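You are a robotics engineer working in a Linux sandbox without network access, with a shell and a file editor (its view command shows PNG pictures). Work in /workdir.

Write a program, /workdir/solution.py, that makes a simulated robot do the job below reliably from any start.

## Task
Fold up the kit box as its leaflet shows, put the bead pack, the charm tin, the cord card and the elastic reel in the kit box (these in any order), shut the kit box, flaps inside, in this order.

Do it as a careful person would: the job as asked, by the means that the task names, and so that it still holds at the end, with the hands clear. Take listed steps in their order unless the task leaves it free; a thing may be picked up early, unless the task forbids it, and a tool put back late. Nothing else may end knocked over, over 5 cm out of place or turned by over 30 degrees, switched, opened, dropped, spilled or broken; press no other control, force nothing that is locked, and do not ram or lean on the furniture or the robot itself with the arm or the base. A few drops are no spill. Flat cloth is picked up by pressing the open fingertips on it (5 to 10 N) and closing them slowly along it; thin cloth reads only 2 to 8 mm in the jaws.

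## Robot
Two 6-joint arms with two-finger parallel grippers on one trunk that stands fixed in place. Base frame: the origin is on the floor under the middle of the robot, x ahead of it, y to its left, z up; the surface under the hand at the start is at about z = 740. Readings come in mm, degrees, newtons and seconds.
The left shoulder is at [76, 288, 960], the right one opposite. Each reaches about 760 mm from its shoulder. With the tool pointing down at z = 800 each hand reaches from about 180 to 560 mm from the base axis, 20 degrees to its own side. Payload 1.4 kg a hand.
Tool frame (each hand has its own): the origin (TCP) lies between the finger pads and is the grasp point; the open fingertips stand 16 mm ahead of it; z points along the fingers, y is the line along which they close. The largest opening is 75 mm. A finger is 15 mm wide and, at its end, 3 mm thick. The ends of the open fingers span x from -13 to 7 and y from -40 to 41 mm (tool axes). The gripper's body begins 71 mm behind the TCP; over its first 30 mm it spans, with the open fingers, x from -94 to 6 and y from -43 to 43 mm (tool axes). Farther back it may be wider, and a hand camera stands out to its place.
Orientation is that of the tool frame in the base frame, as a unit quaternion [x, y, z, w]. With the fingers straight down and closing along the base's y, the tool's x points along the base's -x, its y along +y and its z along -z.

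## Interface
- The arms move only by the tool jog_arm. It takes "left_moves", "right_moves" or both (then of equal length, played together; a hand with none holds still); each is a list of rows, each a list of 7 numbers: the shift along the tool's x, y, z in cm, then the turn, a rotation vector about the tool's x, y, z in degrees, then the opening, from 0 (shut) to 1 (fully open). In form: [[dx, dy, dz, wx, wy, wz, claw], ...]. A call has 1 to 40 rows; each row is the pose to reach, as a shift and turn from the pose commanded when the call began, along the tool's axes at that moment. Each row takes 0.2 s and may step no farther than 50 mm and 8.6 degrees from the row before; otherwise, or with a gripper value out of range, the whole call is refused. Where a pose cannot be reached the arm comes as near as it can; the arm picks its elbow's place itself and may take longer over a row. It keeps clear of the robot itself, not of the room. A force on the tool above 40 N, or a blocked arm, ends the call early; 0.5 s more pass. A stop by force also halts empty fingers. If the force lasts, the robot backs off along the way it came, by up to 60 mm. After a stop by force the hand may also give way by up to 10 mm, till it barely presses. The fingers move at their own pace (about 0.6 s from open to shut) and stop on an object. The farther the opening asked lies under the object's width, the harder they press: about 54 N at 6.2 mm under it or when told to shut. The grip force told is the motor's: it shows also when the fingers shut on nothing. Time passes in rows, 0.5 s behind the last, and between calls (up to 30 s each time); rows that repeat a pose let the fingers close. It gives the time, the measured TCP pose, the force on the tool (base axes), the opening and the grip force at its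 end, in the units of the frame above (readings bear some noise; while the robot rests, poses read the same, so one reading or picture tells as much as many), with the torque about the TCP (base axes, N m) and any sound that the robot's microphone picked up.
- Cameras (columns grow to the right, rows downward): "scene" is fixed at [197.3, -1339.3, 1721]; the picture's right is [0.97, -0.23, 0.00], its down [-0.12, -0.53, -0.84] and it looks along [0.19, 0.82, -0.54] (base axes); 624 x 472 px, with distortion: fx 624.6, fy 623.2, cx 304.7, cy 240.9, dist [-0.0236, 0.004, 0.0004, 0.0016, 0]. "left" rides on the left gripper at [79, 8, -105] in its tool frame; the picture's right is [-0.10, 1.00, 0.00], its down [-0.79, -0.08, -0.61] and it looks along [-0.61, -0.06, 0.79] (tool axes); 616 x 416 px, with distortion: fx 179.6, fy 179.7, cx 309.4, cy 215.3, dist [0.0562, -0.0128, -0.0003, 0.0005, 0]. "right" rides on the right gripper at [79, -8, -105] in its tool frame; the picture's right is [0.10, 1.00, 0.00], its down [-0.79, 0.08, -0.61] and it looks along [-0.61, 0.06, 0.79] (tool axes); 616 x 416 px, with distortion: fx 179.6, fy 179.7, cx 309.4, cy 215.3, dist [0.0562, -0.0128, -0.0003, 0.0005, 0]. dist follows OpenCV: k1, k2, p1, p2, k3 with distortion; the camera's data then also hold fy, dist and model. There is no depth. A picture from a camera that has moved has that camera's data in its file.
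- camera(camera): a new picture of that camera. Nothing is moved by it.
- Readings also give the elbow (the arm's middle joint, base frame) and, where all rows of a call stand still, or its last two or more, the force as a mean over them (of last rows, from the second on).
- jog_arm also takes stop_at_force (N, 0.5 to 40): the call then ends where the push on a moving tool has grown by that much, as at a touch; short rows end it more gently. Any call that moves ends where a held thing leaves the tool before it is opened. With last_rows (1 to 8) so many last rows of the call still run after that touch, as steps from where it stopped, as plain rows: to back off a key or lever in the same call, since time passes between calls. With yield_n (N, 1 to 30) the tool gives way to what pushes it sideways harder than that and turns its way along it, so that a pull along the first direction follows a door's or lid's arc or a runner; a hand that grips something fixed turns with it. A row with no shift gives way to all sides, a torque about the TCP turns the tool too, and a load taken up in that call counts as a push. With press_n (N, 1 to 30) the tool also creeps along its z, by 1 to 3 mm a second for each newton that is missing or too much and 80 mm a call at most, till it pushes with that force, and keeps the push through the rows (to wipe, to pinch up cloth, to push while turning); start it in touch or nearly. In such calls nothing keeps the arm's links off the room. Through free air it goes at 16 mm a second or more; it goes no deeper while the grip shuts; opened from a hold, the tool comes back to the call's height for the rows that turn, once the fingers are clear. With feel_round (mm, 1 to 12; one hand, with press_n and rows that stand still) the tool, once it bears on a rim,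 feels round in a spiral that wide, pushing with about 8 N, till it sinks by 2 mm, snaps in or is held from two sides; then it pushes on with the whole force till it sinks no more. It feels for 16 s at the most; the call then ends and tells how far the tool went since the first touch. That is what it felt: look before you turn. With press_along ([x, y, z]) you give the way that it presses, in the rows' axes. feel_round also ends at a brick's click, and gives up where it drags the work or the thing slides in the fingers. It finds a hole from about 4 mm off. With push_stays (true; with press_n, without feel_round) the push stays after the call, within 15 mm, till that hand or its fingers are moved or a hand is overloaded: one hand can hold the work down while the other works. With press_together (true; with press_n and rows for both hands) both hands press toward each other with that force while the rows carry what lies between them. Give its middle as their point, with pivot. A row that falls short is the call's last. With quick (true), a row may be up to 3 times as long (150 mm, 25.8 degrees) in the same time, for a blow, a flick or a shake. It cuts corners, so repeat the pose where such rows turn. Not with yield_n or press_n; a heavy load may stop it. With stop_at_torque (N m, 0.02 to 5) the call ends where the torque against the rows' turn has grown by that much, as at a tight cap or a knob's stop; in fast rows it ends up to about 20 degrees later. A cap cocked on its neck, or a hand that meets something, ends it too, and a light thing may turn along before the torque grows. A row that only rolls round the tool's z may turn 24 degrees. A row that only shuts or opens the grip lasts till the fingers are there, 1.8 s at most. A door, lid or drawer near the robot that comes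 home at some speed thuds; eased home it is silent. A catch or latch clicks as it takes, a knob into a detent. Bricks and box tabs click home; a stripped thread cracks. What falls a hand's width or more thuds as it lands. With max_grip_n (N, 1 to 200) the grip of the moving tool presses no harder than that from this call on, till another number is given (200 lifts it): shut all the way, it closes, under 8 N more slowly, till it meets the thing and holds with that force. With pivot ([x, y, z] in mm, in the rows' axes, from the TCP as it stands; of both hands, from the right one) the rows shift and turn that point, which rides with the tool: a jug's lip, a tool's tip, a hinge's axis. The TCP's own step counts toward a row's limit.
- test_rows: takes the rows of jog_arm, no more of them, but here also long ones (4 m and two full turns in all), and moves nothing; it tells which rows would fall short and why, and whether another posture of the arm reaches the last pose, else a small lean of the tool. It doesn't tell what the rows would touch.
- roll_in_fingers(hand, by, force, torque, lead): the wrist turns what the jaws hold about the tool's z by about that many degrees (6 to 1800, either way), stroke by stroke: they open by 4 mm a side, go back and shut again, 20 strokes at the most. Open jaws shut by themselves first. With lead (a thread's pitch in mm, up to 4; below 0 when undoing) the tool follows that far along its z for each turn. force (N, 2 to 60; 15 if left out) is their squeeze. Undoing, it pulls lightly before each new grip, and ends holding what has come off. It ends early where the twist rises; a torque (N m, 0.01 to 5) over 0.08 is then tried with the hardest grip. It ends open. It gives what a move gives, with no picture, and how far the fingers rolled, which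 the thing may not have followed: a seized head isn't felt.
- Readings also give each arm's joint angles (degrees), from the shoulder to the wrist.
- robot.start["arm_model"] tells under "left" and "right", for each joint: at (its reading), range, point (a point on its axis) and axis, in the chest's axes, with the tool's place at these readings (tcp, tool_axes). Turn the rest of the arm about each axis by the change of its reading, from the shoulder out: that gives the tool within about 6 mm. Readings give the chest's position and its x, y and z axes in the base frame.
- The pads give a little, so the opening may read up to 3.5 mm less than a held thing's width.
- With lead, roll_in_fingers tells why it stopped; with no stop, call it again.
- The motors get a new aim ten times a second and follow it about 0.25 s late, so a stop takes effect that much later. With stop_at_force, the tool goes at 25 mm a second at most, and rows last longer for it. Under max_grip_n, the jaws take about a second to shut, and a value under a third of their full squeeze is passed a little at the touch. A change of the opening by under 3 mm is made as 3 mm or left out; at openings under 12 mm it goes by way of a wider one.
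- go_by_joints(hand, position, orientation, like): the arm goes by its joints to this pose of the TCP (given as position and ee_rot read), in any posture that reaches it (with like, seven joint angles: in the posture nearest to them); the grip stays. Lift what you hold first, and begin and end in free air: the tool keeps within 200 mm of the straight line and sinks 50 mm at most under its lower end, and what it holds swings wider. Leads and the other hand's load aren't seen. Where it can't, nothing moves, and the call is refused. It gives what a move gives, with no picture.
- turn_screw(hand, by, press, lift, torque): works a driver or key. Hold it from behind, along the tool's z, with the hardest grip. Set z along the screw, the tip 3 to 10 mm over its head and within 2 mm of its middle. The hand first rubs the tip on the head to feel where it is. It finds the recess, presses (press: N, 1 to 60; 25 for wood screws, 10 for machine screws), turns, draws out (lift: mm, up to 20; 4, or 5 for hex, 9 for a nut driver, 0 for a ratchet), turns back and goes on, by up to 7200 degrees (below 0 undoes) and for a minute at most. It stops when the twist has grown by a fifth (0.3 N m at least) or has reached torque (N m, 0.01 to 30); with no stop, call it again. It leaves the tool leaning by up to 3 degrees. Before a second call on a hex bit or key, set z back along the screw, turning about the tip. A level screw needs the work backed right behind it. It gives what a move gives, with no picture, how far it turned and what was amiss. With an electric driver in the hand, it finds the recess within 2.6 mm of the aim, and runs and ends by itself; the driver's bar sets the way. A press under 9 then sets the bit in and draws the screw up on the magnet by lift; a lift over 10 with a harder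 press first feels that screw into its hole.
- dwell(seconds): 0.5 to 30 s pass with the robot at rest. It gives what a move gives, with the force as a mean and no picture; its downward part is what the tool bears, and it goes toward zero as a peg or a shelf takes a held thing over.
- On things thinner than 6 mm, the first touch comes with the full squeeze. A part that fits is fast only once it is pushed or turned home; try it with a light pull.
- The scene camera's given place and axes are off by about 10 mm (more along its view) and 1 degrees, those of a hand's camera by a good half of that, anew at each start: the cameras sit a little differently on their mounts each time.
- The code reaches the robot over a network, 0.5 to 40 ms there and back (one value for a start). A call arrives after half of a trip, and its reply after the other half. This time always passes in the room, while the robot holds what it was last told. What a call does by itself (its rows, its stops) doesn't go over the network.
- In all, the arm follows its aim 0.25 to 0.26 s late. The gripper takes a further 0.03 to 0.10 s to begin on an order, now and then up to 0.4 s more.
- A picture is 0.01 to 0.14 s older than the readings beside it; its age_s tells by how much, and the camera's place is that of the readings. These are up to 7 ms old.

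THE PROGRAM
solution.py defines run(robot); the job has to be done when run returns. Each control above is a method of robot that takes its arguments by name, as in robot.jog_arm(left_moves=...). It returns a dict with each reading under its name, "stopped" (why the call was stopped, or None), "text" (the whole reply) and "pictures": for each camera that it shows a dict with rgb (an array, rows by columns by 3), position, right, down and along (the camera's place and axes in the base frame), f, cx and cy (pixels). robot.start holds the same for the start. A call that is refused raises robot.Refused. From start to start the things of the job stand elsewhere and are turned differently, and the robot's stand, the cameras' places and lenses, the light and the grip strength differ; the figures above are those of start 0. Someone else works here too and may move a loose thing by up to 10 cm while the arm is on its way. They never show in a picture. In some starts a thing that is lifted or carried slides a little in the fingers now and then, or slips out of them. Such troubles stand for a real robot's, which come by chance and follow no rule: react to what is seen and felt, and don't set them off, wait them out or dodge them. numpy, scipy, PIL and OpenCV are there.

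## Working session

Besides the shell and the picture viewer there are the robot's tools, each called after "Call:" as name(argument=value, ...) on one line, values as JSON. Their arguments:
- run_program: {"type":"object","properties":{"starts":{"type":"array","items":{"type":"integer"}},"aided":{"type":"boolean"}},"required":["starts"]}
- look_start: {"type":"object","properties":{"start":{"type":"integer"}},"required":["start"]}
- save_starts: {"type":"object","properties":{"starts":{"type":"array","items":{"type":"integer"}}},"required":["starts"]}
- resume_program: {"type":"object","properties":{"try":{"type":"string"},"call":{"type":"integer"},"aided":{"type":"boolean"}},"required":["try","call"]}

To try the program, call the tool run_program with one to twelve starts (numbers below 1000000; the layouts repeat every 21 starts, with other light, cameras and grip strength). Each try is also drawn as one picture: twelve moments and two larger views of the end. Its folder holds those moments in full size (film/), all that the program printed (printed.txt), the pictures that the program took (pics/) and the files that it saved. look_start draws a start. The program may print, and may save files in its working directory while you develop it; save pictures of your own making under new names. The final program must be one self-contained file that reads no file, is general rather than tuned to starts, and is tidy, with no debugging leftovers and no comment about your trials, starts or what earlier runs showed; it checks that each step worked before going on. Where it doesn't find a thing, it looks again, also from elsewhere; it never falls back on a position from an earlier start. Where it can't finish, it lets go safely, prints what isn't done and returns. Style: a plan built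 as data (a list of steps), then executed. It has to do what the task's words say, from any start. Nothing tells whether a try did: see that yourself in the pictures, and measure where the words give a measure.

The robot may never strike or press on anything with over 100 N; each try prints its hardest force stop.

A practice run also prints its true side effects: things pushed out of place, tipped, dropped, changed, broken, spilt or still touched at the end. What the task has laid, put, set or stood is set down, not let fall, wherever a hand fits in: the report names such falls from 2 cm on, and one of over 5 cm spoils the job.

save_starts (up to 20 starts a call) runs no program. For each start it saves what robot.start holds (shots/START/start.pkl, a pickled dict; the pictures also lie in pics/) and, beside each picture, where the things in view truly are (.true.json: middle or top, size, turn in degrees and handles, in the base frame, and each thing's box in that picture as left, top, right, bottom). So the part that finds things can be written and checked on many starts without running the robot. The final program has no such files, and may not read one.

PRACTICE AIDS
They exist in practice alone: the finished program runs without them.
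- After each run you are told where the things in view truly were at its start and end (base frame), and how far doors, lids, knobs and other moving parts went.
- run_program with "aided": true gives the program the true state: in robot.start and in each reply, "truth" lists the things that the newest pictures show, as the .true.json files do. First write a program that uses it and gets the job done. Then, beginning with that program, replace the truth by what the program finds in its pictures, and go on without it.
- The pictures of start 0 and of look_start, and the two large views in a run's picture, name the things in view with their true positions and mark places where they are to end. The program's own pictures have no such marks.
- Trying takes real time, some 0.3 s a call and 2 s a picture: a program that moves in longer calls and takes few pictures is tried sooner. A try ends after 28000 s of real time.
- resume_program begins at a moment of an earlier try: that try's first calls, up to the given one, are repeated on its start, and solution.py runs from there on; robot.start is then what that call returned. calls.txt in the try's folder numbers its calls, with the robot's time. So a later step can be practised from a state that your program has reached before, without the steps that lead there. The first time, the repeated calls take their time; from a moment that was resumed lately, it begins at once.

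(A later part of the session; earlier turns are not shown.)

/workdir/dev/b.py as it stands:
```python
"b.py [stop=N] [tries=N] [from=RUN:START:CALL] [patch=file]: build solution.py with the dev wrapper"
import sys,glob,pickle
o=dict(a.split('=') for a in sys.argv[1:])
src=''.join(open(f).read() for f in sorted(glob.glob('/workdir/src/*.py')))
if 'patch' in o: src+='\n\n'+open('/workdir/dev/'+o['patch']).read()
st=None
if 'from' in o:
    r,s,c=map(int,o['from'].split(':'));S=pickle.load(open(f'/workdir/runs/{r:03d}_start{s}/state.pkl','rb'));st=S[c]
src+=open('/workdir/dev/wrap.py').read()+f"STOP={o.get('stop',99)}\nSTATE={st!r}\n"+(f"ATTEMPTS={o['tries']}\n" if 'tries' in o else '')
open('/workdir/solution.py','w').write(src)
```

View /workdir/v/ends0.png

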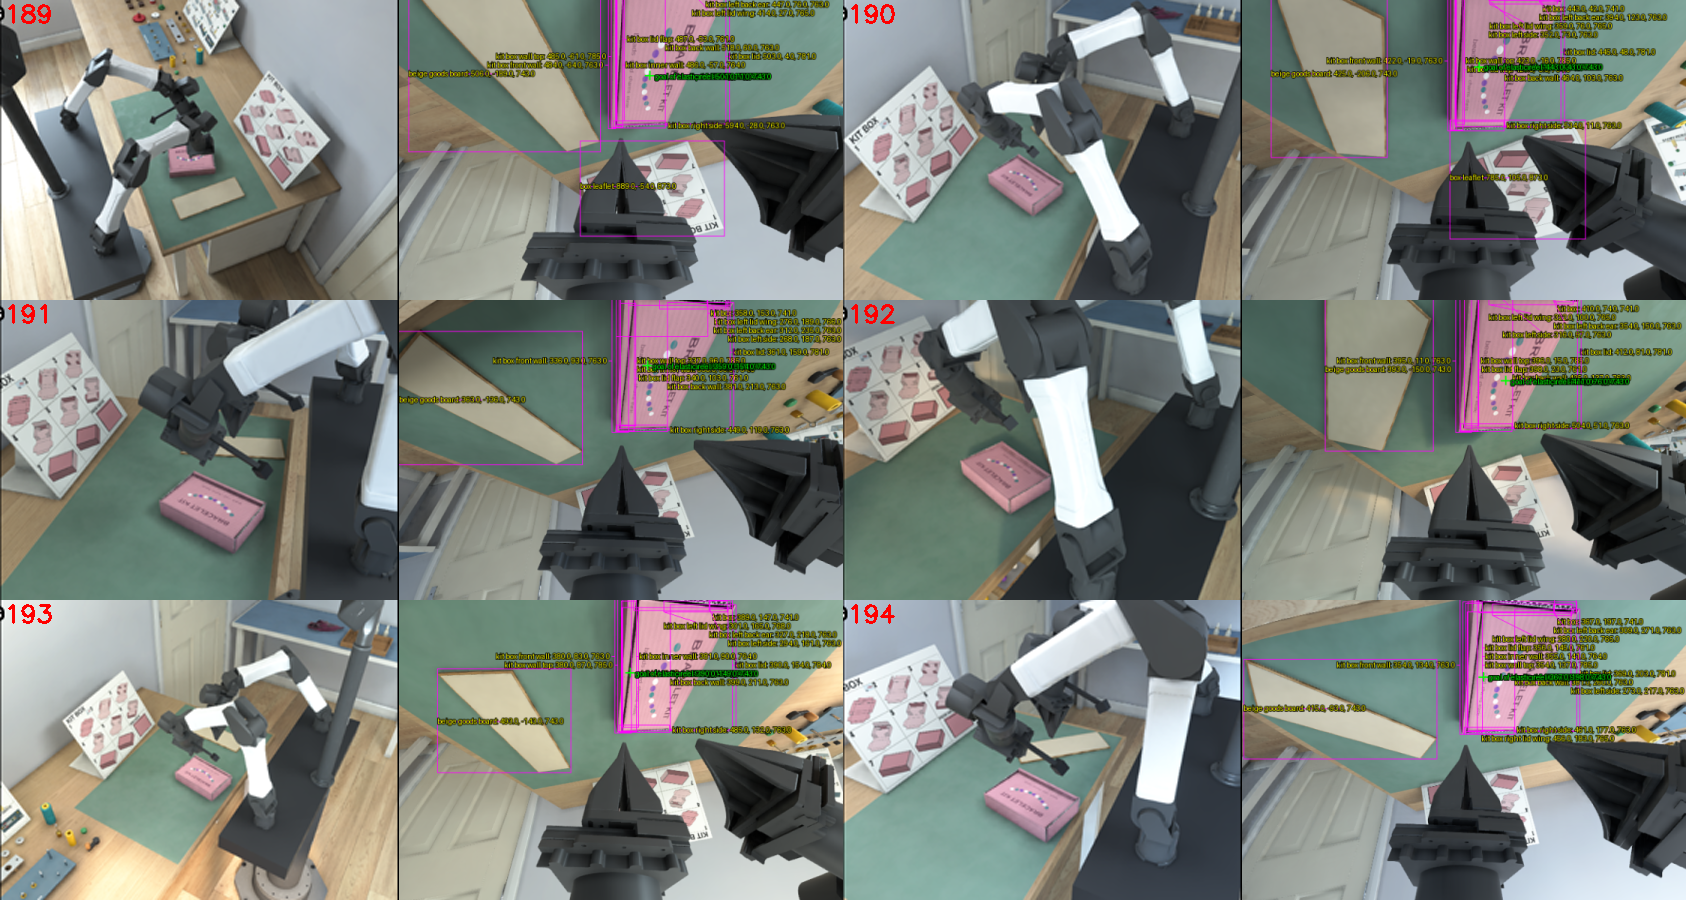

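View /workdir/v/ends1.png

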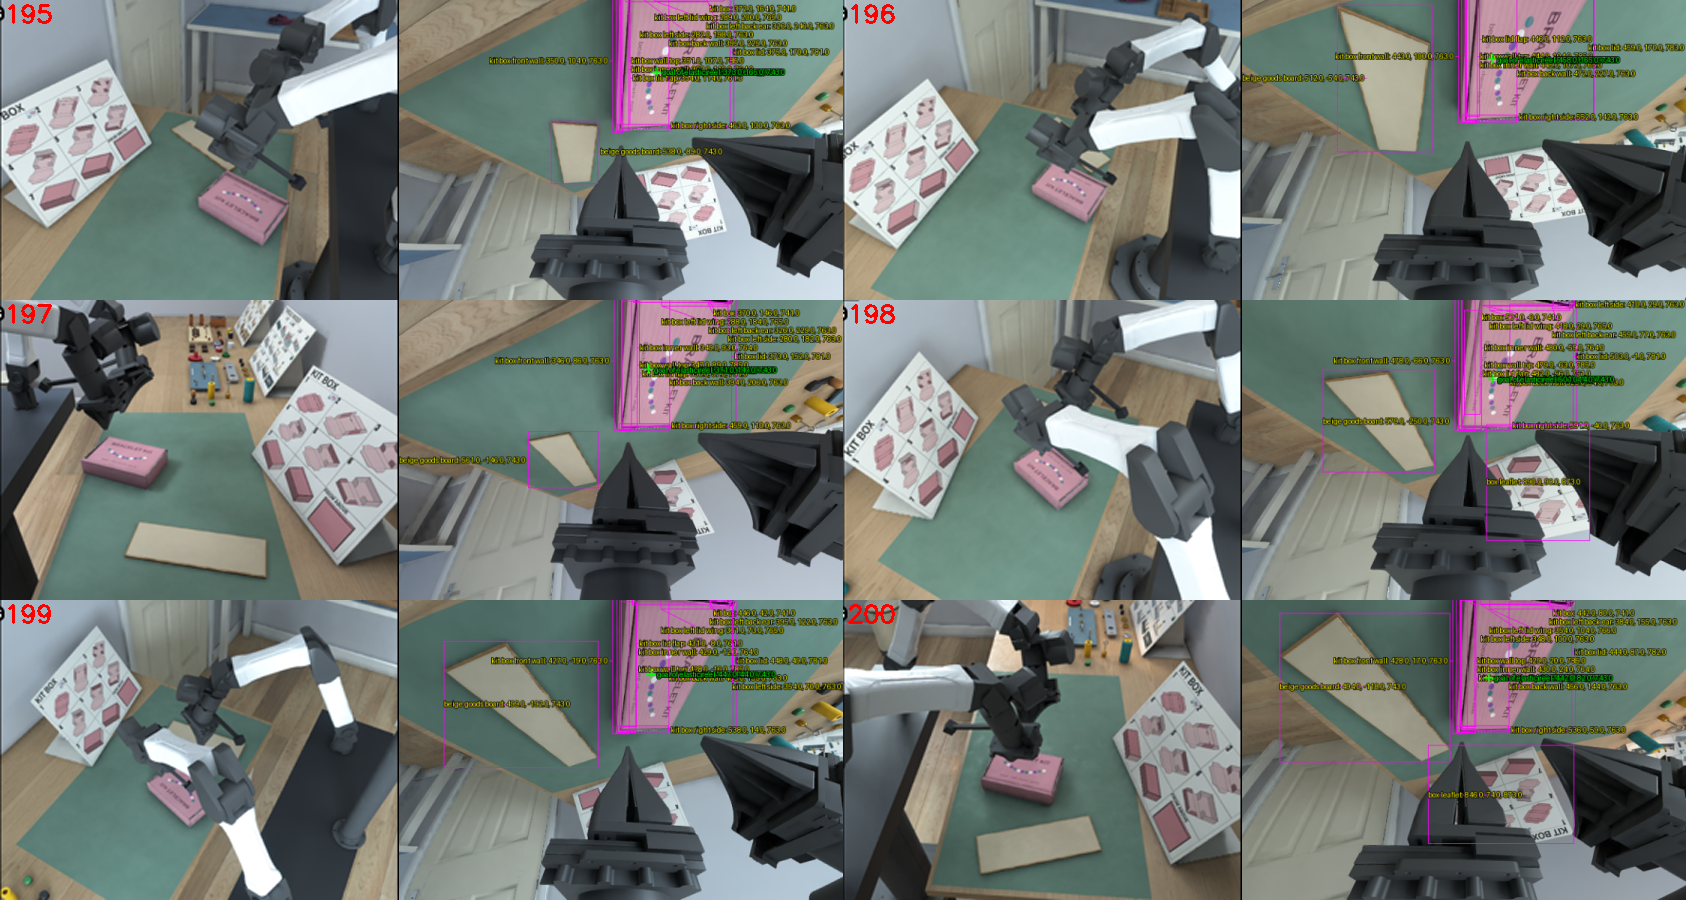

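```bash
cd /workdir && cp solution.py dev/bak/solution083.py && python3 dev/b.py && tail -3 solution.py && sed -n '/^def on_front_ear/,/^def /p;/^def at_back_ear/,/^def /p' src/g_strokes.py
```

```text
SKIP = 0
STOP=99
STATE=None
def at_back_ear(hand, roll, pitch, angle, radius=39.0):
    """Shut fingers behind a back ear.

    At first they are low and lean away from its top edge: pushed high up, the side would lean in and jam the ear.
    """
    s, height = SIGN[hand], np.interp(angle, [25, 90], [13, 30])
    camera = 270 - s * np.interp(angle, [0, 150], [roll, 0])
    lean = np.interp(angle, [50, 140], [27 - 0.14 * roll + 0.6 * pitch, 15])
    point = np.array([s * (96.5 + 0.1 * height - radius * sin(angle)), 61 + radius * cos(angle), height])
    R = turn(Y, s * lean) @ facing(camera, pitch)
    return reach(point + APEX[0] * R[:, 0], R)


def on_front_ear(hand, begin, pitch, angle):
def on_front_ear(hand, begin, pitch, angle):
    """Fingers astride a front ear, with the camera toward its crease from the angle `begin` on."""
    s = SIGN[hand]
    point = (s * (100 - 36 * sin(angle)), -61 - 36 * cos(angle), 27)
    return reach(point, facing(90 - s * max(angle, begin), pitch))


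def on_side(hand, camera, along, pitch, out=0.0):
```

Call:
run_program(starts=[190,201,202,203,204,205,206,207,208,209,211,219], aided=true)

```text
start 190: the program ran to its end; ended at 848 s after 540 calls; force stops 0; side effects: none; picture: runs/084_start190/film.png
truly, at the start (base frame, mm): kit box middle [422.0, 62.0, 741.0], turned -123.0 degrees; bead pack middle [338.0, -139.0, 754.0], turned -127.0 degrees; kit box inside top [423.0, 61.0, 743.0], turned -123.0 degrees; charm tin middle [393.0, -182.0, 754.0], turned -127.0 degrees; cord card middle [453.0, -227.0, 754.0], turned -127.0 degrees; elastic reel middle [512.0, -273.0, 754.0], turned -127.0 degrees; kit box wall top middle [329.0, 122.0, 741.0], turned to -0.0 degrees (shut 90.0, open 0.0); kit box front wall middle [350.0, 108.0, 741.0], turned to -0.0 degrees (shut 90.0, open 0.0); kit box inner wall middle [308.0, 135.0, 741.0], turned to 0.0 degrees (shut 90.0, open 0.0); kit box right front ear middle [284.0, 10.0, 741.0], turned to -0.0 degrees (shut 90.0, open 0.0); beige goods board middle [425.0, -206.0, 743.0], turned -127.0 degrees; kit box right side middle [358.0, -37.0, 741.0], turned to 0.0 degrees (shut 90.0, open 0.0); kit box left front ear middle [412.0, 209.0, 741.0], turned to -0.0 degrees (shut 90.0, open 0.0); kit box left side middle [486.0, 161.0, 741.0], turned to 0.0 degrees (shut 90.0, open 0.0); kit box back wall middle [494.0, 16.0, 741.0], turned to -0.0 degrees (shut 90.0, open 0.0); kit box right back ear middle [430.0, -83.0, 741.0], turned to 0.0 degrees (shut 90.0, open 0.0)
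truly, at the end (base frame, mm): kit box middle [444.0, 33.0, 741.0], turned -21.0 degrees; bead pack middle [338.0, -139.0, 754.0], turned -127.0 degrees; kit box inside top [445.0, 34.0, 743.0], turned -21.0 degrees; charm tin middle [393.0, -182.0, 754.0], turned -127.0 degrees; cord card middle [453.0, -227.0, 754.0], turned -127.0 degrees; elastic reel middle [512.0, -273.0, 754.0], turned -127.0 degrees; kit box lid flap middle [508.0, 202.0, 855.0], turned to 56.4 degrees (shut 90.0, open 0.0); kit box lid middle [496.0, 169.0, 795.0], turned to 34.2 degrees (shut 90.0, open 0.0); kit box left lid wing middle [408.0, 192.0, 808.0], turned to 95.6 degrees (shut 90.0, open 0.0); kit box right lid wing middle [576.0, 128.0, 808.0], turned to 98.7 degrees (shut 90.0, open 0.0); kit box wall top middle [422.0, -24.0, 785.0], turned to 80.9 degrees (shut 90.0, open 0.0); kit box right side middle [535.0, -2.0, 763.0], turned to 88.5 degrees (shut 90.0, open 0.0); kit box inner wall middle [424.0, -21.0, 764.0], turned to 98.0 degrees (shut 90.0, open 0.0); kit box right back ear middle [534.0, 66.0, 764.0], turned to 84.6 degrees (shut 90.0, open 0.0); kit box front wall middle [421.0, -27.0, 763.0], turned to 89.4 degrees (shut 90.0, open 0.0); kit box back wall middle [474.0, 112.0, 747.0], turned to 13.5 degrees (shut 90.0, open 0.0)
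truly, parts that move: kit box wall top turns from 90 (shut) to 0 (open) degrees: -0 at the start, -0 to 96.3 on the way, 80.9 at the end; kit box front wall turns from 90 (shut) to 0 (open) degrees: -0 at the start, -0 to 91.2 on the way, 89.4 at the end; kit box inner wall turns from 90 (shut) to 0 (open) degrees: 0 at the start, 0 to 109.5 on the way, 98 at the end; kit box right front ear turns from 90 (shut) to 0 (open) degrees: -0 at the start, -22.8 to 165.2 on the way, 89.8 at the end; kit box right side turns from 90 (shut) to 0 (open) degrees: 0 at the start, 0 to 144.1 on the way, 88.5 at the end; kit box left front ear turns from 90 (shut) to 0 (open) degrees: -0 at the start, -11.1 to 165.7 on the way, 89.5 at the end; kit box left side turns from 90 (shut) to 0 (open) degrees: 0 at the start, 0 to 139.7 on the way, 89.5 at the end; kit box back wall turns from 90 (shut) to 0 (open) degrees: -0 at the start, -0.3 to 44.6 on the way, 13.5 at the end
fold in the right front ear: it stands at -8 degrees
raise the lid: the back wall does not stay up
raise the lid: the back wall does not stay up
raise the lid: the back wall does not stay up
raise the lid: the back wall does not stay up
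raise the lid: the back wall does not stay up
Giving up: 5 tries did not do it. Not done: raise the lid; put the bead pack in the box; put the cord card in

start 201: the program ran to its end; ended at 908 s after 568 calls; force stops 0; side effects: none; picture: runs/084_start201/film.png
truly, at the start (base frame, mm): kit box middle [458.0, 167.0, 741.0], turned -115.0 degrees; bead pack middle [364.0, -68.0, 754.0], turned -134.0 degrees; kit box inside top [459.0, 166.0, 743.0], turned -115.0 degrees; charm tin middle [414.0, -117.0, 754.0], turned -134.0 degrees; cord card middle [468.0, -169.0, 754.0], turned -134.0 degrees; elastic reel middle [522.0, -222.0, 754.0], turned -134.0 degrees; kit box right front ear middle [329.0, 96.0, 741.0], turned to -0.0 degrees (shut 90.0, open 0.0); kit box right side middle [408.0, 59.0, 741.0], turned to 0.0 degrees (shut 90.0, open 0.0); kit box front wall middle [380.0, 203.0, 741.0], turned to -0.0 degrees (shut 90.0, open 0.0); kit box wall top middle [357.0, 213.0, 741.0], turned to -0.0 degrees (shut 90.0, open 0.0); kit box inner wall middle [335.0, 223.0, 741.0], turned to -0.0 degrees (shut 90.0, open 0.0); kit box right back ear middle [486.0, 24.0, 741.0], turned to 0.0 degrees (shut 90.0, open 0.0); kit box back wall middle [536.0, 131.0, 741.0], turned to -0.0 degrees (shut 90.0, open 0.0); beige goods board middle [443.0, -145.0, 743.0], turned -134.0 degrees; kit box left front ear middle [427.0, 311.0, 741.0], turned to -0.0 degrees (shut 90.0, open 0.0); kit box right lid wing middle [566.0, -2.0, 741.0], turned to 0.0 degrees (shut 90.0, open 0.0)
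truly, at the end (base frame, mm): kit box inside top [427.0, 122.0, 743.0], turned -23.0 degrees; kit box wall top middle [402.0, 64.0, 785.0], turned to 81.5 degrees (shut 90.0, open 0.0); kit box lid middle [429.0, 126.0, 781.0], turned to 95.7 degrees (shut 90.0, open 0.0); kit box inner wall middle [403.0, 68.0, 764.0], turned to 97.5 degrees (shut 90.0, open 0.0); kit box front wall middle [400.0, 61.0, 763.0], turned to 89.4 degrees (shut 90.0, open 0.0); kit box lid flap middle [405.0, 72.0, 761.0], turned to 83.9 degrees (shut 90.0, open 0.0); kit box back wall middle [452.0, 180.0, 763.0], turned to 87.5 degrees (shut 90.0, open 0.0); kit box left lid wing middle [345.0, 161.0, 765.0], turned to 96.1 degrees (shut 90.0, open 0.0); kit box left back ear middle [384.0, 205.0, 763.0], turned to 89.4 degrees (shut 90.0, open 0.0); kit box left side middle [338.0, 159.0, 763.0], turned to 90.0 degrees (shut 90.0, open 0.0); kit box right side middle [515.0, 82.0, 763.0], turned to 89.7 degrees (shut 90.0, open 0.0); beige goods board middle [443.0, -145.0, 743.0], turned -134.0 degrees
truly, parts that move: kit box right front ear turns from 90 (shut) to 0 (open) degrees: -0 at the start, -14.4 to 166.4 on the way, 89.5 at the end; kit box right side turns from 90 (shut) to 0 (open) degrees: 0 at the start, 0 to 141.3 on the way, 89.7 at the end; kit box front wall turns from 90 (shut) to 0 (open) degrees: -0 at the start, -0 to 90.8 on the way, 89.4 at the end; kit box wall top turns from 90 (shut) to 0 (open) degrees: -0 at the start, -0 to 97.9 on the way, 81.5 at the end; kit box inner wall turns from 90 (shut) to 0 (open) degrees: -0 at the start, -0 to 110.9 on the way, 97.5 at the end; kit box right back ear turns from 90 (shut) to 0 (open) degrees: 0 at the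 start, -14.4 to 172 on the way, 89.4 at the end; kit box back wall turns from 90 (shut) to 0 (open) degrees: -0 at the start, -0.2 to 90.6 on the way, 87.5 at the end; kit box left front ear turns from 90 (shut) to 0 (open) degrees: -0 at the start, -13.5 to 165.2 on the way, 89.5 at the end

start 202: the program ran to its end; ended at 926 s after 569 calls; force stops 0; side effects: none; picture: runs/084_start202/film.png
truly, at the start (base frame, mm): kit box middle [466.0, 28.0, 741.0], turned 8.0 degrees; bead pack middle [337.0, -296.0, 754.0], turned -69.0 degrees; kit box inside top [466.0, 30.0, 743.0], turned 8.0 degrees; charm tin middle [403.0, -271.0, 754.0], turned -69.0 degrees; cord card middle [472.0, -243.0, 754.0], turned -69.0 degrees; elastic reel middle [542.0, -216.0, 754.0], turned -69.0 degrees; kit box left side middle [349.0, 11.0, 741.0], turned to 0.0 degrees (shut 90.0, open 0.0); kit box left back ear middle [337.0, 96.0, 741.0], turned to 0.0 degrees (shut 90.0, open 0.0); beige goods board middle [440.0, -256.0, 743.0], turned -69.0 degrees; kit box left front ear middle [362.0, -76.0, 741.0], turned to -0.0 degrees (shut 90.0, open 0.0); kit box left lid wing middle [335.0, 180.0, 741.0], turned to 0.0 degrees (shut 90.0, open 0.0); kit box back wall middle [454.0, 113.0, 741.0], turned to -0.0 degrees (shut 90.0, open 0.0); kit box front wall middle [479.0, -57.0, 741.0], turned to -0.0 degrees (shut 90.0, open 0.0); kit box wall top middle [482.0, -81.0, 741.0], turned to -0.0 degrees (shut 90.0, open 0.0); kit box lid middle [443.0, 193.0, 741.0], turned to -0.0 degrees (shut 90.0, open 0.0); kit box inner wall middle [486.0, -105.0, 741.0], turned to 0.0 degrees (shut 90.0, open 0.0)
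truly, at the end (base frame, mm): kit box middle [491.0, -3.0, 741.0], turned -16.0 degrees; kit box inside top [491.0, -1.0, 743.0], turned -16.0 degrees; kit box wall top middle [474.0, -62.0, 785.0], turned to 82.6 degrees (shut 90.0, open 0.0); kit box lid middle [493.0, 4.0, 781.0], turned to 95.9 degrees (shut 90.0, open 0.0); kit box front wall middle [473.0, -65.0, 763.0], turned to 89.4 degrees (shut 90.0, open 0.0); kit box inner wall middle [475.0, -58.0, 764.0], turned to 96.4 degrees (shut 90.0, open 0.0); kit box lid flap middle [476.0, -53.0, 761.0], turned to 83.7 degrees (shut 90.0, open 0.0); kit box back wall middle [509.0, 60.0, 763.0], turned to 87.3 degrees (shut 90.0, open 0.0); kit box left lid wing middle [405.0, 27.0, 765.0], turned to 95.6 degrees (shut 90.0, open 0.0); kit box left back ear middle [438.0, 76.0, 763.0], turned to 89.4 degrees (shut 90.0, open 0.0); kit box left side middle [398.0, 24.0, 763.0], turned to 89.8 degrees (shut 90.0, open 0.0); kit box right side middle [584.0, -30.0, 763.0], turned to 89.7 degrees (shut 90.0, open 0.0); beige goods board middle [440.0, -256.0, 743.0], turned -69.0 degrees; box leaflet middle [862.0, -75.0, 873.0], turned -75.0 degrees
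truly, parts that move: kit box left side turns from 90 (shut) to 0 (open) degrees: 0 at the start, 0 to 137.6 on the way, 89.8 at the end; kit box left back ear turns from 90 (shut) to 0 (open) degrees: 0 at the start, -6.7 to 170.3 on the way, 89.4 at the end; kit box left front ear turns from 90 (shut) to 0 (open) degrees: -0 at the start, -6.7 to 165.1 on the way, 89.5 at the end; kit box left lid wing turns from 90 (shut) to 0 (open) degrees: 0 at the start, 0 to 160.7 on the way, 95.6 at the end; kit box back wall turns from 90 (shut) to 0 (open) degrees: -0 at the start, -0.2 to 90.6 on the way, 87.3 at the end; kit box front wall turns from 90 (shut) to 0 (open) degrees: -0 at the start, -0 to 91.2 on the way, 89.4 at the end; kit box wall top turns from 90 (shut) to 0 (open) degrees: -0 at the start, -0 to 95.8 on the way, 82.6 at the end; kit box lid turns from 90 (shut) to 0 (open) degrees: -0 at the start, -0.1 to 95.9 on the way, 95.9 at the end

start 203: the program ran to its end; ended at 827 s after 512 calls; force stops 0; side effects: none; picture: runs/084_start203/film.png
truly, at the start (base frame, mm): kit box middle [441.0, 53.0, 741.0], turned 6.0 degrees; bead pack middle [613.0, -202.0, 754.0], turned 93.0 degrees; kit box inside top [441.0, 54.0, 743.0], turned 6.0 degrees; charm tin middle [543.0, -206.0, 754.0], turned 93.0 degrees; cord card middle [468.0, -210.0, 754.0], turned 93.0 degrees; elastic reel middle [393.0, -215.0, 754.0], turned 93.0 degrees; kit box left side middle [323.0, 40.0, 741.0], turned to 0.0 degrees (shut 90.0, open 0.0); kit box left back ear middle [315.0, 125.0, 741.0], turned to 0.0 degrees (shut 90.0, open 0.0); kit box left front ear middle [333.0, -47.0, 741.0], turned to -0.0 degrees (shut 90.0, open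 0.0); beige goods board middle [503.0, -208.0, 743.0], turned 93.0 degrees; kit box inner wall middle [455.0, -82.0, 741.0], turned to 0.0 degrees (shut 90.0, open 0.0); kit box left lid wing middle [316.0, 209.0, 741.0], turned to 0.0 degrees (shut 90.0, open 0.0); kit box wall top middle [452.0, -58.0, 741.0], turned to -0.0 degrees (shut 90.0, open 0.0); kit box back wall middle [432.0, 138.0, 741.0], turned to -0.0 degrees (shut 90.0, open 0.0); kit box front wall middle [450.0, -33.0, 741.0], turned to -0.0 degrees (shut 90.0, open 0.0); kit box lid middle [423.0, 218.0, 741.0], turned to -0.0 degrees (shut 90.0, open 0.0)
truly, at the end (base frame, mm): kit box middle [452.0, -10.0, 741.0], turned -30.0 degrees; kit box inside top [453.0, -8.0, 743.0], turned -30.0 degrees; kit box lid middle [455.0, -5.0, 781.0], turned to 93.9 degrees (shut 90.0, open 0.0); kit box wall top middle [422.0, -63.0, 785.0], turned to 82.9 degrees (shut 90.0, open 0.0); kit box inner wall middle [424.0, -59.0, 764.0], turned to 96.1 degrees (shut 90.0, open 0.0); kit box front wall middle [420.0, -65.0, 763.0], turned to 89.4 degrees (shut 90.0, open 0.0); kit box back wall middle [485.0, 46.0, 763.0], turned to 89.1 degrees (shut 90.0, open 0.0); kit box lid flap middle [426.0, -56.0, 761.0], turned to 86.1 degrees (shut 90.0, open 0.0); kit box left back ear middle [421.0, 79.0, 763.0], turned to 89.5 degrees (shut 90.0, open 0.0); kit box right back ear middle [546.0, 6.0, 763.0], turned to 89.5 degrees (shut 90.0, open 0.0); kit box left lid wing middle [375.0, 40.0, 765.0], turned to 88.5 degrees (shut 90.0, open 0.0); kit box left side middle [369.0, 39.0, 763.0], turned to 89.5 degrees (shut 90.0, open 0.0); kit box right side middle [536.0, -59.0, 763.0], turned to 89.5 degrees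 (shut 90.0, open 0.0); beige goods board middle [503.0, -208.0, 743.0], turned 93.0 degrees; box leaflet middle [878.0, 57.0, 873.0], turned -74.0 degrees
truly, parts that move: kit box left side turns from 90 (shut) to 0 (open) degrees: 0 at the start, 0 to 138 on the way, 89.5 at the end; kit box left back ear turns from 90 (shut) to 0 (open) degrees: 0 at the start, -7.5 to 168.8 on the way, 89.5 at the end; kit box left front ear turns from 90 (shut) to 0 (open) degrees: -0 at the start, -7.5 to 166.5 on the way, 89.5 at the end; kit box inner wall turns from 90 (shut) to 0 (open) degrees: 0 at the start, 0 to 111.1 on the way, 96.1 at the end; kit box left lid wing turns from 90 (shut) to 0 (open) degrees: 0 at the start, 0 to 148.5 on the way, 88.5 at the end; kit box wall top turns from 90 (shut) to 0 (open) degrees: -0 at the start, -0 to 98.2 on the way, 82.9 at the end; kit box back wall turns from 90 (shut) to 0 (open) degrees: -0 at the start, -0.2 to 90.6 on the way, 89.1 at the end; kit box front wall turns from 90 (shut) to 0 (open) degrees: -0 at the start, -0 to 90.9 on the way, 89.4 at the end

start 204: the program ran to its end; ended at 904 s after 538 calls; force stops 0; side effects: none; picture: runs/084_start204/film.png
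truly, at the start (base frame, mm): kit box middle [427.0, 132.0, 741.0], turned 17.0 degrees; bead pack middle [628.0, -192.0, 754.0], turned 95.0 degrees; kit box inside top [427.0, 133.0, 743.0], turned 17.0 degrees; charm tin middle [558.0, -198.0, 754.0], turned 95.0 degrees; cord card middle [484.0, -205.0, 754.0], turned 95.0 degrees; elastic reel middle [409.0, -211.0, 754.0], turned 95.0 degrees; kit box left side middle [314.0, 97.0, 741.0], turned to 0.0 degrees (shut 90.0, open 0.0); kit box left back ear middle [290.0, 178.0, 741.0], turned to 0.0 degrees (shut 90.0, open 0.0); kit box left front ear middle [340.0, 13.0, 741.0], turned to -0.0 degrees (shut 90.0, open 0.0); kit box back wall middle [402.0, 214.0, 741.0], turned to -0.0 degrees (shut 90.0, open 0.0); kit box front wall middle [453.0, 50.0, 741.0], turned to -0.0 degrees (shut 90.0, open 0.0); kit box wall top middle [460.0, 26.0, 741.0], turned to -0.0 degrees (shut 90.0, open 0.0); kit box left lid wing middle [274.0, 262.0, 741.0], turned to 0.0 degrees (shut 90.0, open 0.0); kit box inner wall middle [467.0, 3.0, 741.0], turned to -0.0 degrees (shut 90.0, open 0.0); kit box lid middle [378.0, 291.0, 741.0], turned to -0.0 degrees (shut 90.0, open 0.0); beige goods board middle [519.0, -202.0, 743.0], turned 95.0 degrees
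truly, at the end (base frame, mm): kit box middle [506.0, -3.0, 741.0], turned -20.0 degrees; kit box inside top [506.0, -2.0, 743.0], turned -20.0 degrees; kit box lid middle [508.0, 3.0, 783.0], turned to 94.4 degrees (shut 90.0, open 0.0); kit box wall top middle [485.0, -61.0, 785.0], turned to 83.3 degrees (shut 90.0, open 0.0); kit box front wall middle [483.0, -64.0, 763.0], turned to 89.3 degrees (shut 90.0, open 0.0); kit box inner wall middle [486.0, -57.0, 764.0], turned to 95.7 degrees (shut 90.0, open 0.0); kit box back wall middle [528.0, 58.0, 763.0], turned to 87.2 degrees (shut 90.0, open 0.0); kit box lid flap middle [487.0, -53.0, 764.0], turned to 85.2 degrees (shut 90.0, open 0.0); kit box left lid wing middle [423.0, 32.0, 767.0], turned to 97.2 degrees (shut 90.0, open 0.0); kit box left back ear middle [459.0, 79.0, 763.0], turned to 89.3 degrees (shut 90.0, open 0.0); kit box left side middle [415.0, 30.0, 763.0], turned to 89.7 degrees (shut 90.0, open 0.0); kit box right side middle [596.0, -37.0, 763.0], turned to 89.7 degrees (shut 90.0, open 0.0); beige goods board middle [519.0, -202.0, 743.0], turned 95.0 degrees; box leaflet middle [838.0, 118.0, 873.0], turned -79.0 degrees
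truly, parts that move: kit box left side turns from 90 (shut) to 0 (open) degrees: 0 at the start, 0 to 143.6 on the way, 89.7 at the end; kit box left back ear turns from 90 (shut) to 0 (open) degrees: 0 at the start, -21.1 to 172 on the way, 89.3 at the end; kit box left front ear turns from 90 (shut) to 0 (open) degrees: -0 at the start, -21.1 to 165.4 on the way, 89.5 at the end; kit box back wall turns from 90 (shut) to 0 (open) degrees: -0 at the start, -0.2 to 90.6 on the way, 87.2 at the end; kit box front wall turns from 90 (shut) to 0 (open) degrees: -0 at the start, -0 to 90.7 on the way, 89.3 at the end; kit box wall top turns from 90 (shut) to 0 (open) degrees: -0 at the start, -0 to 98.1 on the way, 83.3 at the end; kit box left lid wing turns from 90 (shut) to 0 (open) degrees: 0 at the start, 0 to 163.1 on the way, 97.2 at the end; kit box inner wall turns from 90 (shut) to 0 (open) degrees: -0 at the start, -0 to 112 on the way, 95.7 at the end

start 205: the program ran to its end; ended at 1097 s after 719 calls; force stops 0; side effects: none; picture: runs/084_start205/film.png
truly, at the start (base frame, mm): kit box middle [449.0, 259.0, 741.0], turned -117.0 degrees; bead pack middle [537.0, -15.0, 754.0], turned 113.0 degrees; kit box inside top [450.0, 258.0, 743.0], turned -117.0 degrees; charm tin middle [473.0, -42.0, 754.0], turned 113.0 degrees; cord card middle [404.0, -72.0, 754.0], turned 113.0 degrees; elastic reel middle [335.0, -102.0, 754.0], turned 113.0 degrees; kit box front wall middle [372.0, 298.0, 741.0], turned to -0.0 degrees (shut 90.0, open 0.0); kit box wall top middle [350.0, 309.0, 741.0], turned to -0.0 degrees (shut 90.0, open 0.0); kit box inner wall middle [328.0, 320.0, 741.0], turned to 0.0 degrees (shut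 90.0, open 0.0); kit box right front ear middle [317.0, 194.0, 741.0], turned to -0.0 degrees (shut 90.0, open 0.0); beige goods board middle [436.0, -58.0, 743.0], turned 113.0 degrees; kit box right side middle [395.0, 154.0, 741.0], turned to 0.0 degrees (shut 90.0, open 0.0); kit box left front ear middle [424.0, 404.0, 741.0], turned to -0.0 degrees (shut 90.0, open 0.0); kit box left side middle [502.0, 364.0, 741.0], turned to 0.0 degrees (shut 90.0, open 0.0); kit box back wall middle [525.0, 220.0, 741.0], turned to -0.0 degrees (shut 90.0, open 0.0); kit box right back ear middle [471.0, 115.0, 741.0], turned to 0.0 degrees (shut 90.0, open 0.0)
truly, at the end (base frame, mm): kit box middle [406.0, 152.0, 741.0], turned -4.0 degrees; kit box inside top [406.0, 154.0, 743.0], turned -4.0 degrees; kit box lid middle [406.0, 160.0, 790.0], turned to 88.1 degrees (shut 90.0, open 0.0); kit box wall top middle [402.0, 91.0, 785.0], turned to 83.8 degrees (shut 90.0, open 0.0); kit box lid flap middle [402.0, 100.0, 778.0], turned to 89.8 degrees (shut 90.0, open 0.0); kit box left lid wing middle [314.0, 161.0, 774.0], turned to 91.5 degrees (shut 90.0, open 0.0); kit box back wall middle [410.0, 217.0, 763.0], turned to 86.6 degrees (shut 90.0, open 0.0); kit box front wall middle [401.0, 88.0, 763.0], turned to 89.3 degrees (shut 90.0, open 0.0); kit box inner wall middle [402.0, 95.0, 764.0], turned to 95.2 degrees (shut 90.0, open 0.0); kit box left back ear middle [337.0, 218.0, 763.0], turned to 89.3 degrees (shut 90.0, open 0.0); kit box left side middle [309.0, 158.0, 763.0], turned to 89.6 degrees (shut 90.0, open 0.0); kit box left front ear middle [332.0, 96.0, 763.0], turned to 89.5 degrees (shut 90.0, open 0.0); kit box right side middle [502.0, 146.0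, 763.0], turned to 89.9 degrees (shut 90.0, open 0.0); beige goods board middle [436.0, -58.0, 743.0], turned 113.0 degrees
truly, parts that move: kit box front wall turns from 90 (shut) to 0 (open) degrees: -0 at the start, -0 to 90.8 on the way, 89.3 at the end; kit box wall top turns from 90 (shut) to 0 (open) degrees: -0 at the start, -0 to 98.5 on the way, 83.8 at the end; kit box inner wall turns from 90 (shut) to 0 (open) degrees: 0 at the start, 0 to 110.1 on the way, 95.2 at the end; kit box right front ear turns from 90 (shut) to 0 (open) degrees: -0 at the start, -22.7 to 165.8 on the way, 89.5 at the end; kit box right side turns from 90 (shut) to 0 (open) degrees: 0 at the start, 0 to 144.2 on the way, 89.9 at the end; kit box left front ear turns from 90 (shut) to 0 (open) degrees: -0 at the start, -20.2 to 164.8 on the way, 89.5 at the end; kit box left side turns from 90 (shut) to 0 (open) degrees: 0 at the start, 0 to 143.2 on the way, 89.6 at the end; kit box back wall turns from 90 (shut) to 0 (open) degrees: -0 at the start, -0.2 to 90.6 on the way, 86.6 at the end
fold up the left side: a pose was out of reach
fold up the left side: a pose was out of reach
fold up the right side: it stands at 3 degrees
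shut the box: the flap does not go in

start 206: the program ran to its end; ended at 980 s after 590 calls; force stops 1, the hardest at 40 N; side effects: none; picture: runs/084_start206/film.png
truly, at the start (base frame, mm): kit box middle [476.0, 182.0, 741.0], turned -8.0 degrees; bead pack middle [597.0, -116.0, 754.0], turned 81.0 degrees; kit box inside top [476.0, 184.0, 743.0], turned -8.0 degrees; charm tin middle [528.0, -106.0, 754.0], turned 81.0 degrees; cord card middle [454.0, -95.0, 754.0], turned 81.0 degrees; elastic reel middle [380.0, -83.0, 754.0], turned 81.0 degrees; kit box left front ear middle [347.0, 110.0, 741.0], turned to -0.0 degrees (shut 90.0, open 0.0); kit box left side middle [358.0, 197.0, 741.0], turned to 0.0 degrees (shut 90.0, open 0.0); kit box left back ear middle [370.0, 282.0, 741.0], turned to 0.0 degrees (shut 90.0, open 0.0); kit box front wall middle [464.0, 97.0, 741.0], turned to -0.0 degrees (shut 90.0, open 0.0); kit box wall top middle [461.0, 72.0, 741.0], turned to -0.0 degrees (shut 90.0, open 0.0); kit box inner wall middle [458.0, 48.0, 741.0], turned to 0.0 degrees (shut 90.0, open 0.0); kit box back wall middle [487.0, 267.0, 741.0], turned to -0.0 degrees (shut 90.0, open 0.0); kit box left lid wing middle [391.0, 364.0, 741.0], turned to 0.0 degrees (shut 90.0, open 0.0); kit box lid middle [497.0, 347.0, 741.0], turned to -0.0 degrees (shut 90.0, open 0.0); kit box right front ear middle [581.0, 79.0, 741.0], turned to -0.0 degrees (shut 90.0, open 0.0)
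truly, at the end (base frame, mm): kit box inside top [369.0, 181.0, 743.0], turned -24.0 degrees; kit box lid middle [371.0, 186.0, 781.0], turned to 95.9 degrees (shut 90.0, open 0.0); kit box wall top middle [344.0, 124.0, 785.0], turned to 81.8 degrees (shut 90.0, open 0.0); kit box inner wall middle [345.0, 127.0, 764.0], turned to 97.2 degrees (shut 90.0, open 0.0); kit box front wall middle [343.0, 121.0, 763.0], turned to 89.4 degrees (shut 90.0, open 0.0); kit box back wall middle [395.0, 239.0, 763.0], turned to 87.3 degrees (shut 90.0, open 0.0); kit box lid flap middle [347.0, 132.0, 761.0], turned to 83.7 degrees (shut 90.0, open 0.0); kit box right side middle [456.0, 141.0, 763.0], turned to 90.8 degrees (shut 90.0, open 0.0); kit box left side middle [280.0, 219.0, 763.0], turned to 90.0 degrees (shut 90.0, open 0.0); beige goods board middle [489.0, -100.0, 743.0], turned 81.0 degrees
truly, parts that move: kit box left front ear turns from 90 (shut) to 0 (open) degrees: -0 at the start, -12.3 to 165 on the way, 89.5 at the end; kit box left side turns from 90 (shut) to 0 (open) degrees: 0 at the start, 0 to 140.2 on the way, 90 at the end; kit box left back ear turns from 90 (shut) to 0 (open) degrees: 0 at the start, -12.3 to 163.6 on the way, 89.4 at the end; kit box front wall turns from 90 (shut) to 0 (open) degrees: -0 at the start, -0 to 90.9 on the way, 89.4 at the end; kit box wall top turns from 90 (shut) to 0 (open) degrees: -0 at the start, -0 to 98.7 on the way, 81.8 at the end; kit box inner wall turns from 90 (shut) to 0 (open) degrees: 0 at the start, 0 to 110.7 on the way, 97.2 at the end; kit box back wall turns from 90 (shut) to 0 (open) degrees: -0 at the start, -0.2 to 90.6 on the way, 87.3 at the end; kit box left lid wing turns from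 90 (shut) to 0 (open) degrees: 0 at the start, 0 to 161.9 on the way, 95.5 at the end

start 207: the program ran to its end; ended at 803 s after 504 calls; force stops 0; side effects: none; picture: runs/084_start207/film.png
truly, at the start (base frame, mm): kit box middle [410.0, 82.0, 741.0], turned -77.0 degrees; bead pack middle [577.0, -258.0, 754.0], turned 72.0 degrees; kit box inside top [412.0, 82.0, 743.0], turned -77.0 degrees; charm tin middle [511.0, -236.0, 754.0], turned 72.0 degrees; cord card middle [440.0, -213.0, 754.0], turned 72.0 degrees; elastic reel middle [369.0, -189.0, 754.0], turned 72.0 degrees; kit box inner wall middle [279.0, 51.0, 741.0], turned to -0.0 degrees (shut 90.0, open 0.0); kit box wall top middle [302.0, 56.0, 741.0], turned to -0.0 degrees (shut 90.0, open 0.0); kit box front wall middle [326.0, 62.0, 741.0], turned to -0.0 degrees (shut 90.0, open 0.0); kit box right front ear middle [352.0, -53.0, 741.0], turned to -0.0 degrees (shut 90.0, open 0.0); beige goods board middle [473.0, -224.0, 743.0], turned 72.0 degrees; kit box left front ear middle [297.0, 176.0, 741.0], turned to -0.0 degrees (shut 90.0, open 0.0); kit box right side middle [437.0, -33.0, 741.0], turned to 0.0 degrees (shut 90.0, open 0.0); kit box left side middle [383.0, 197.0, 741.0], turned to 0.0 degrees (shut 90.0, open 0.0); kit box back wall middle [493.0, 102.0, 741.0], turned to -0.0 degrees (shut 90.0, open 0.0); kit box right back ear middle [520.0, -13.0, 741.0], turned to 0.0 degrees (shut 90.0, open 0.0)
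truly, at the end (base frame, mm): kit box middle [507.0, -21.0, 741.0], turned -19.0 degrees; kit box inside top [507.0, -20.0, 743.0], turned -19.0 degrees; kit box lid middle [509.0, -15.0, 785.0], turned to 92.7 degrees (shut 90.0, open 0.0); kit box wall top middle [487.0, -79.0, 785.0], turned to 82.1 degrees (shut 90.0, open 0.0); kit box lid flap middle [489.0, -71.0, 768.0], turned to 86.7 degrees (shut 90.0, open 0.0); kit box inner wall middle [488.0, -75.0, 764.0], turned to 96.8 degrees (shut 90.0, open 0.0); kit box front wall middle [485.0, -82.0, 763.0], turned to 89.4 degrees (shut 90.0, open 0.0); kit box back wall middle [528.0, 40.0, 763.0], turned to 87.0 degrees (shut 90.0, open 0.0); kit box left lid wing middle [422.0, 13.0, 769.0], turned to 94.8 degrees (shut 90.0, open 0.0); kit box left back ear middle [459.0, 60.0, 763.0], turned to 89.3 degrees (shut 90.0, open 0.0); kit box left side middle [415.0, 10.0, 763.0], turned to 90.1 degrees (shut 90.0, open 0.0); kit box right side middle [598.0, -53.0, 763.0], turned to 89.5 degrees (shut 90.0, open 0.0); beige goods board middle [473.0, -224.0, 743.0], turned 72.0 degrees; box leaflet middle [846.0, 38.0, 873.0], turned -89.0 degrees
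truly, parts that move: kit box inner wall turns from 90 (shut) to 0 (open) degrees: -0 at the start, -0 to 110 on the way, 96.8 at the end; kit box wall top turns from 90 (shut) to 0 (open) degrees: -0 at the start, -0 to 97.9 on the way, 82.1 at the end; kit box front wall turns from 90 (shut) to 0 (open) degrees: -0 at the start, -0 to 91.2 on the way, 89.4 at the end; kit box right front ear turns from 90 (shut) to 0 (open) degrees: -0 at the start, -16.7 to 165.4 on the way, 89.5 at the end; kit box left front ear turns from 90 (shut) to 0 (open) degrees: -0 at the start, -0 to 164 on the way, 89.5 at the end; kit box right side turns from 90 (shut) to 0 (open) degrees: 0 at the start, 0 to 141.9 on the way, 89.5 at the end; kit box left side turns from 90 (shut) to 0 (open) degrees: 0 at the start, 0 to 130.7 on the way, 90.1 at the end; kit box back wall turns from 90 (shut) to 0 (open) degrees: -0 at the start, -0.2 to 90.6 on the way, 87 at the end

start 208: the program ran to its end; ended at 864 s after 540 calls; force stops 0; side effects: none; picture: runs/084_start208/film.png
truly, at the start (base frame, mm): kit box middle [462.0, 67.0, 741.0], turned -93.0 degrees; bead pack middle [333.0, -183.0, 754.0], turned -81.0 degrees; kit box inside top [464.0, 67.0, 743.0], turned -93.0 degrees; charm tin middle [402.0, -173.0, 754.0], turned -81.0 degrees; cord card middle [476.0, -162.0, 754.0], turned -81.0 degrees; elastic reel middle [550.0, -151.0, 754.0], turned -81.0 degrees; kit box inner wall middle [327.0, 74.0, 741.0], turned to 0.0 degrees (shut 90.0, open 0.0); kit box wall top middle [351.0, 73.0, 741.0], turned to -0.0 degrees (shut 90.0, open 0.0); kit box front wall middle [376.0, 72.0, 741.0], turned to -0.0 degrees (shut 90.0, open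 0.0); kit box left front ear middle [381.0, 190.0, 741.0], turned to -0.0 degrees (shut 90.0, open 0.0); kit box right front ear middle [367.0, -46.0, 741.0], turned to -0.0 degrees (shut 90.0, open 0.0); kit box left side middle [469.0, 185.0, 741.0], turned to 0.0 degrees (shut 90.0, open 0.0); kit box right side middle [455.0, -51.0, 741.0], turned to 0.0 degrees (shut 90.0, open 0.0); beige goods board middle [442.0, -167.0, 743.0], turned -81.0 degrees; kit box back wall middle [548.0, 62.0, 741.0], turned to -0.0 degrees (shut 90.0, open 0.0); kit box left back ear middle [554.0, 179.0, 741.0], turned to 0.0 degrees (shut 90.0, open 0.0)
truly, at the end (base frame, mm): kit box middle [434.0, 85.0, 741.0], turned -10.0 degrees; kit box inside top [434.0, 87.0, 743.0], turned -10.0 degrees; kit box lid middle [435.0, 90.0, 781.0], turned to 92.9 degrees (shut 90.0, open 0.0); kit box wall top middle [424.0, 25.0, 785.0], turned to 83.1 degrees (shut 90.0, open 0.0); kit box back wall middle [444.0, 148.0, 763.0], turned to 90.2 degrees (shut 90.0, open 0.0); kit box inner wall middle [424.0, 28.0, 764.0], turned to 95.8 degrees (shut 90.0, open 0.0); kit box front wall middle [423.0, 21.0, 763.0], turned to 89.3 degrees (shut 90.0, open 0.0); kit box lid flap middle [425.0, 32.0, 761.0], turned to 87.3 degrees (shut 90.0, open 0.0); kit box left back ear middle [373.0, 157.0, 763.0], turned to 89.7 degrees (shut 90.0, open 0.0); kit box left lid wing middle [346.0, 103.0, 765.0], turned to 98.7 degrees (shut 90.0, open 0.0); kit box left front ear middle [355.0, 36.0, 763.0], turned to 89.5 degrees (shut 90.0, open 0.0); kit box left side middle [338.0, 101.0, 763.0], turned to 89.4 degrees (shut 90.0, open 0.0); kit box right side middle [529.0, 69.0, 763.0], turned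 to 89.4 degrees (shut 90.0, open 0.0); beige goods board middle [442.0, -167.0, 743.0], turned -81.0 degrees; box leaflet middle [843.0, 71.0, 873.0], turned -87.0 degrees
truly, parts that move: kit box inner wall turns from 90 (shut) to 0 (open) degrees: 0 at the start, 0 to 110.1 on the way, 95.8 at the end; kit box wall top turns from 90 (shut) to 0 (open) degrees: -0 at the start, -0 to 97.9 on the way, 83.1 at the end; kit box front wall turns from 90 (shut) to 0 (open) degrees: -0 at the start, -0 to 91.1 on the way, 89.3 at the end; kit box left front ear turns from 90 (shut) to 0 (open) degrees: -0 at the start, -12.1 to 164.5 on the way, 89.5 at the end; kit box right front ear turns from 90 (shut) to 0 (open) degrees: -0 at the start, -11.1 to 166 on the way, 89.5 at the end; kit box left side turns from 90 (shut) to 0 (open) degrees: 0 at the start, 0 to 140.1 on the way, 89.4 at the end; kit box right side turns from 90 (shut) to 0 (open) degrees: 0 at the start, 0 to 139.7 on the way, 89.4 at the end; kit box back wall turns from 90 (shut) to 0 (open) degrees: -0 at the start, -0.3 to 90.6 on the way, 90.2 at the end

start 209: the program ran to its end; ended at 858 s after 523 calls; force stops 0; side effects: none; picture: runs/084_start209/film.png
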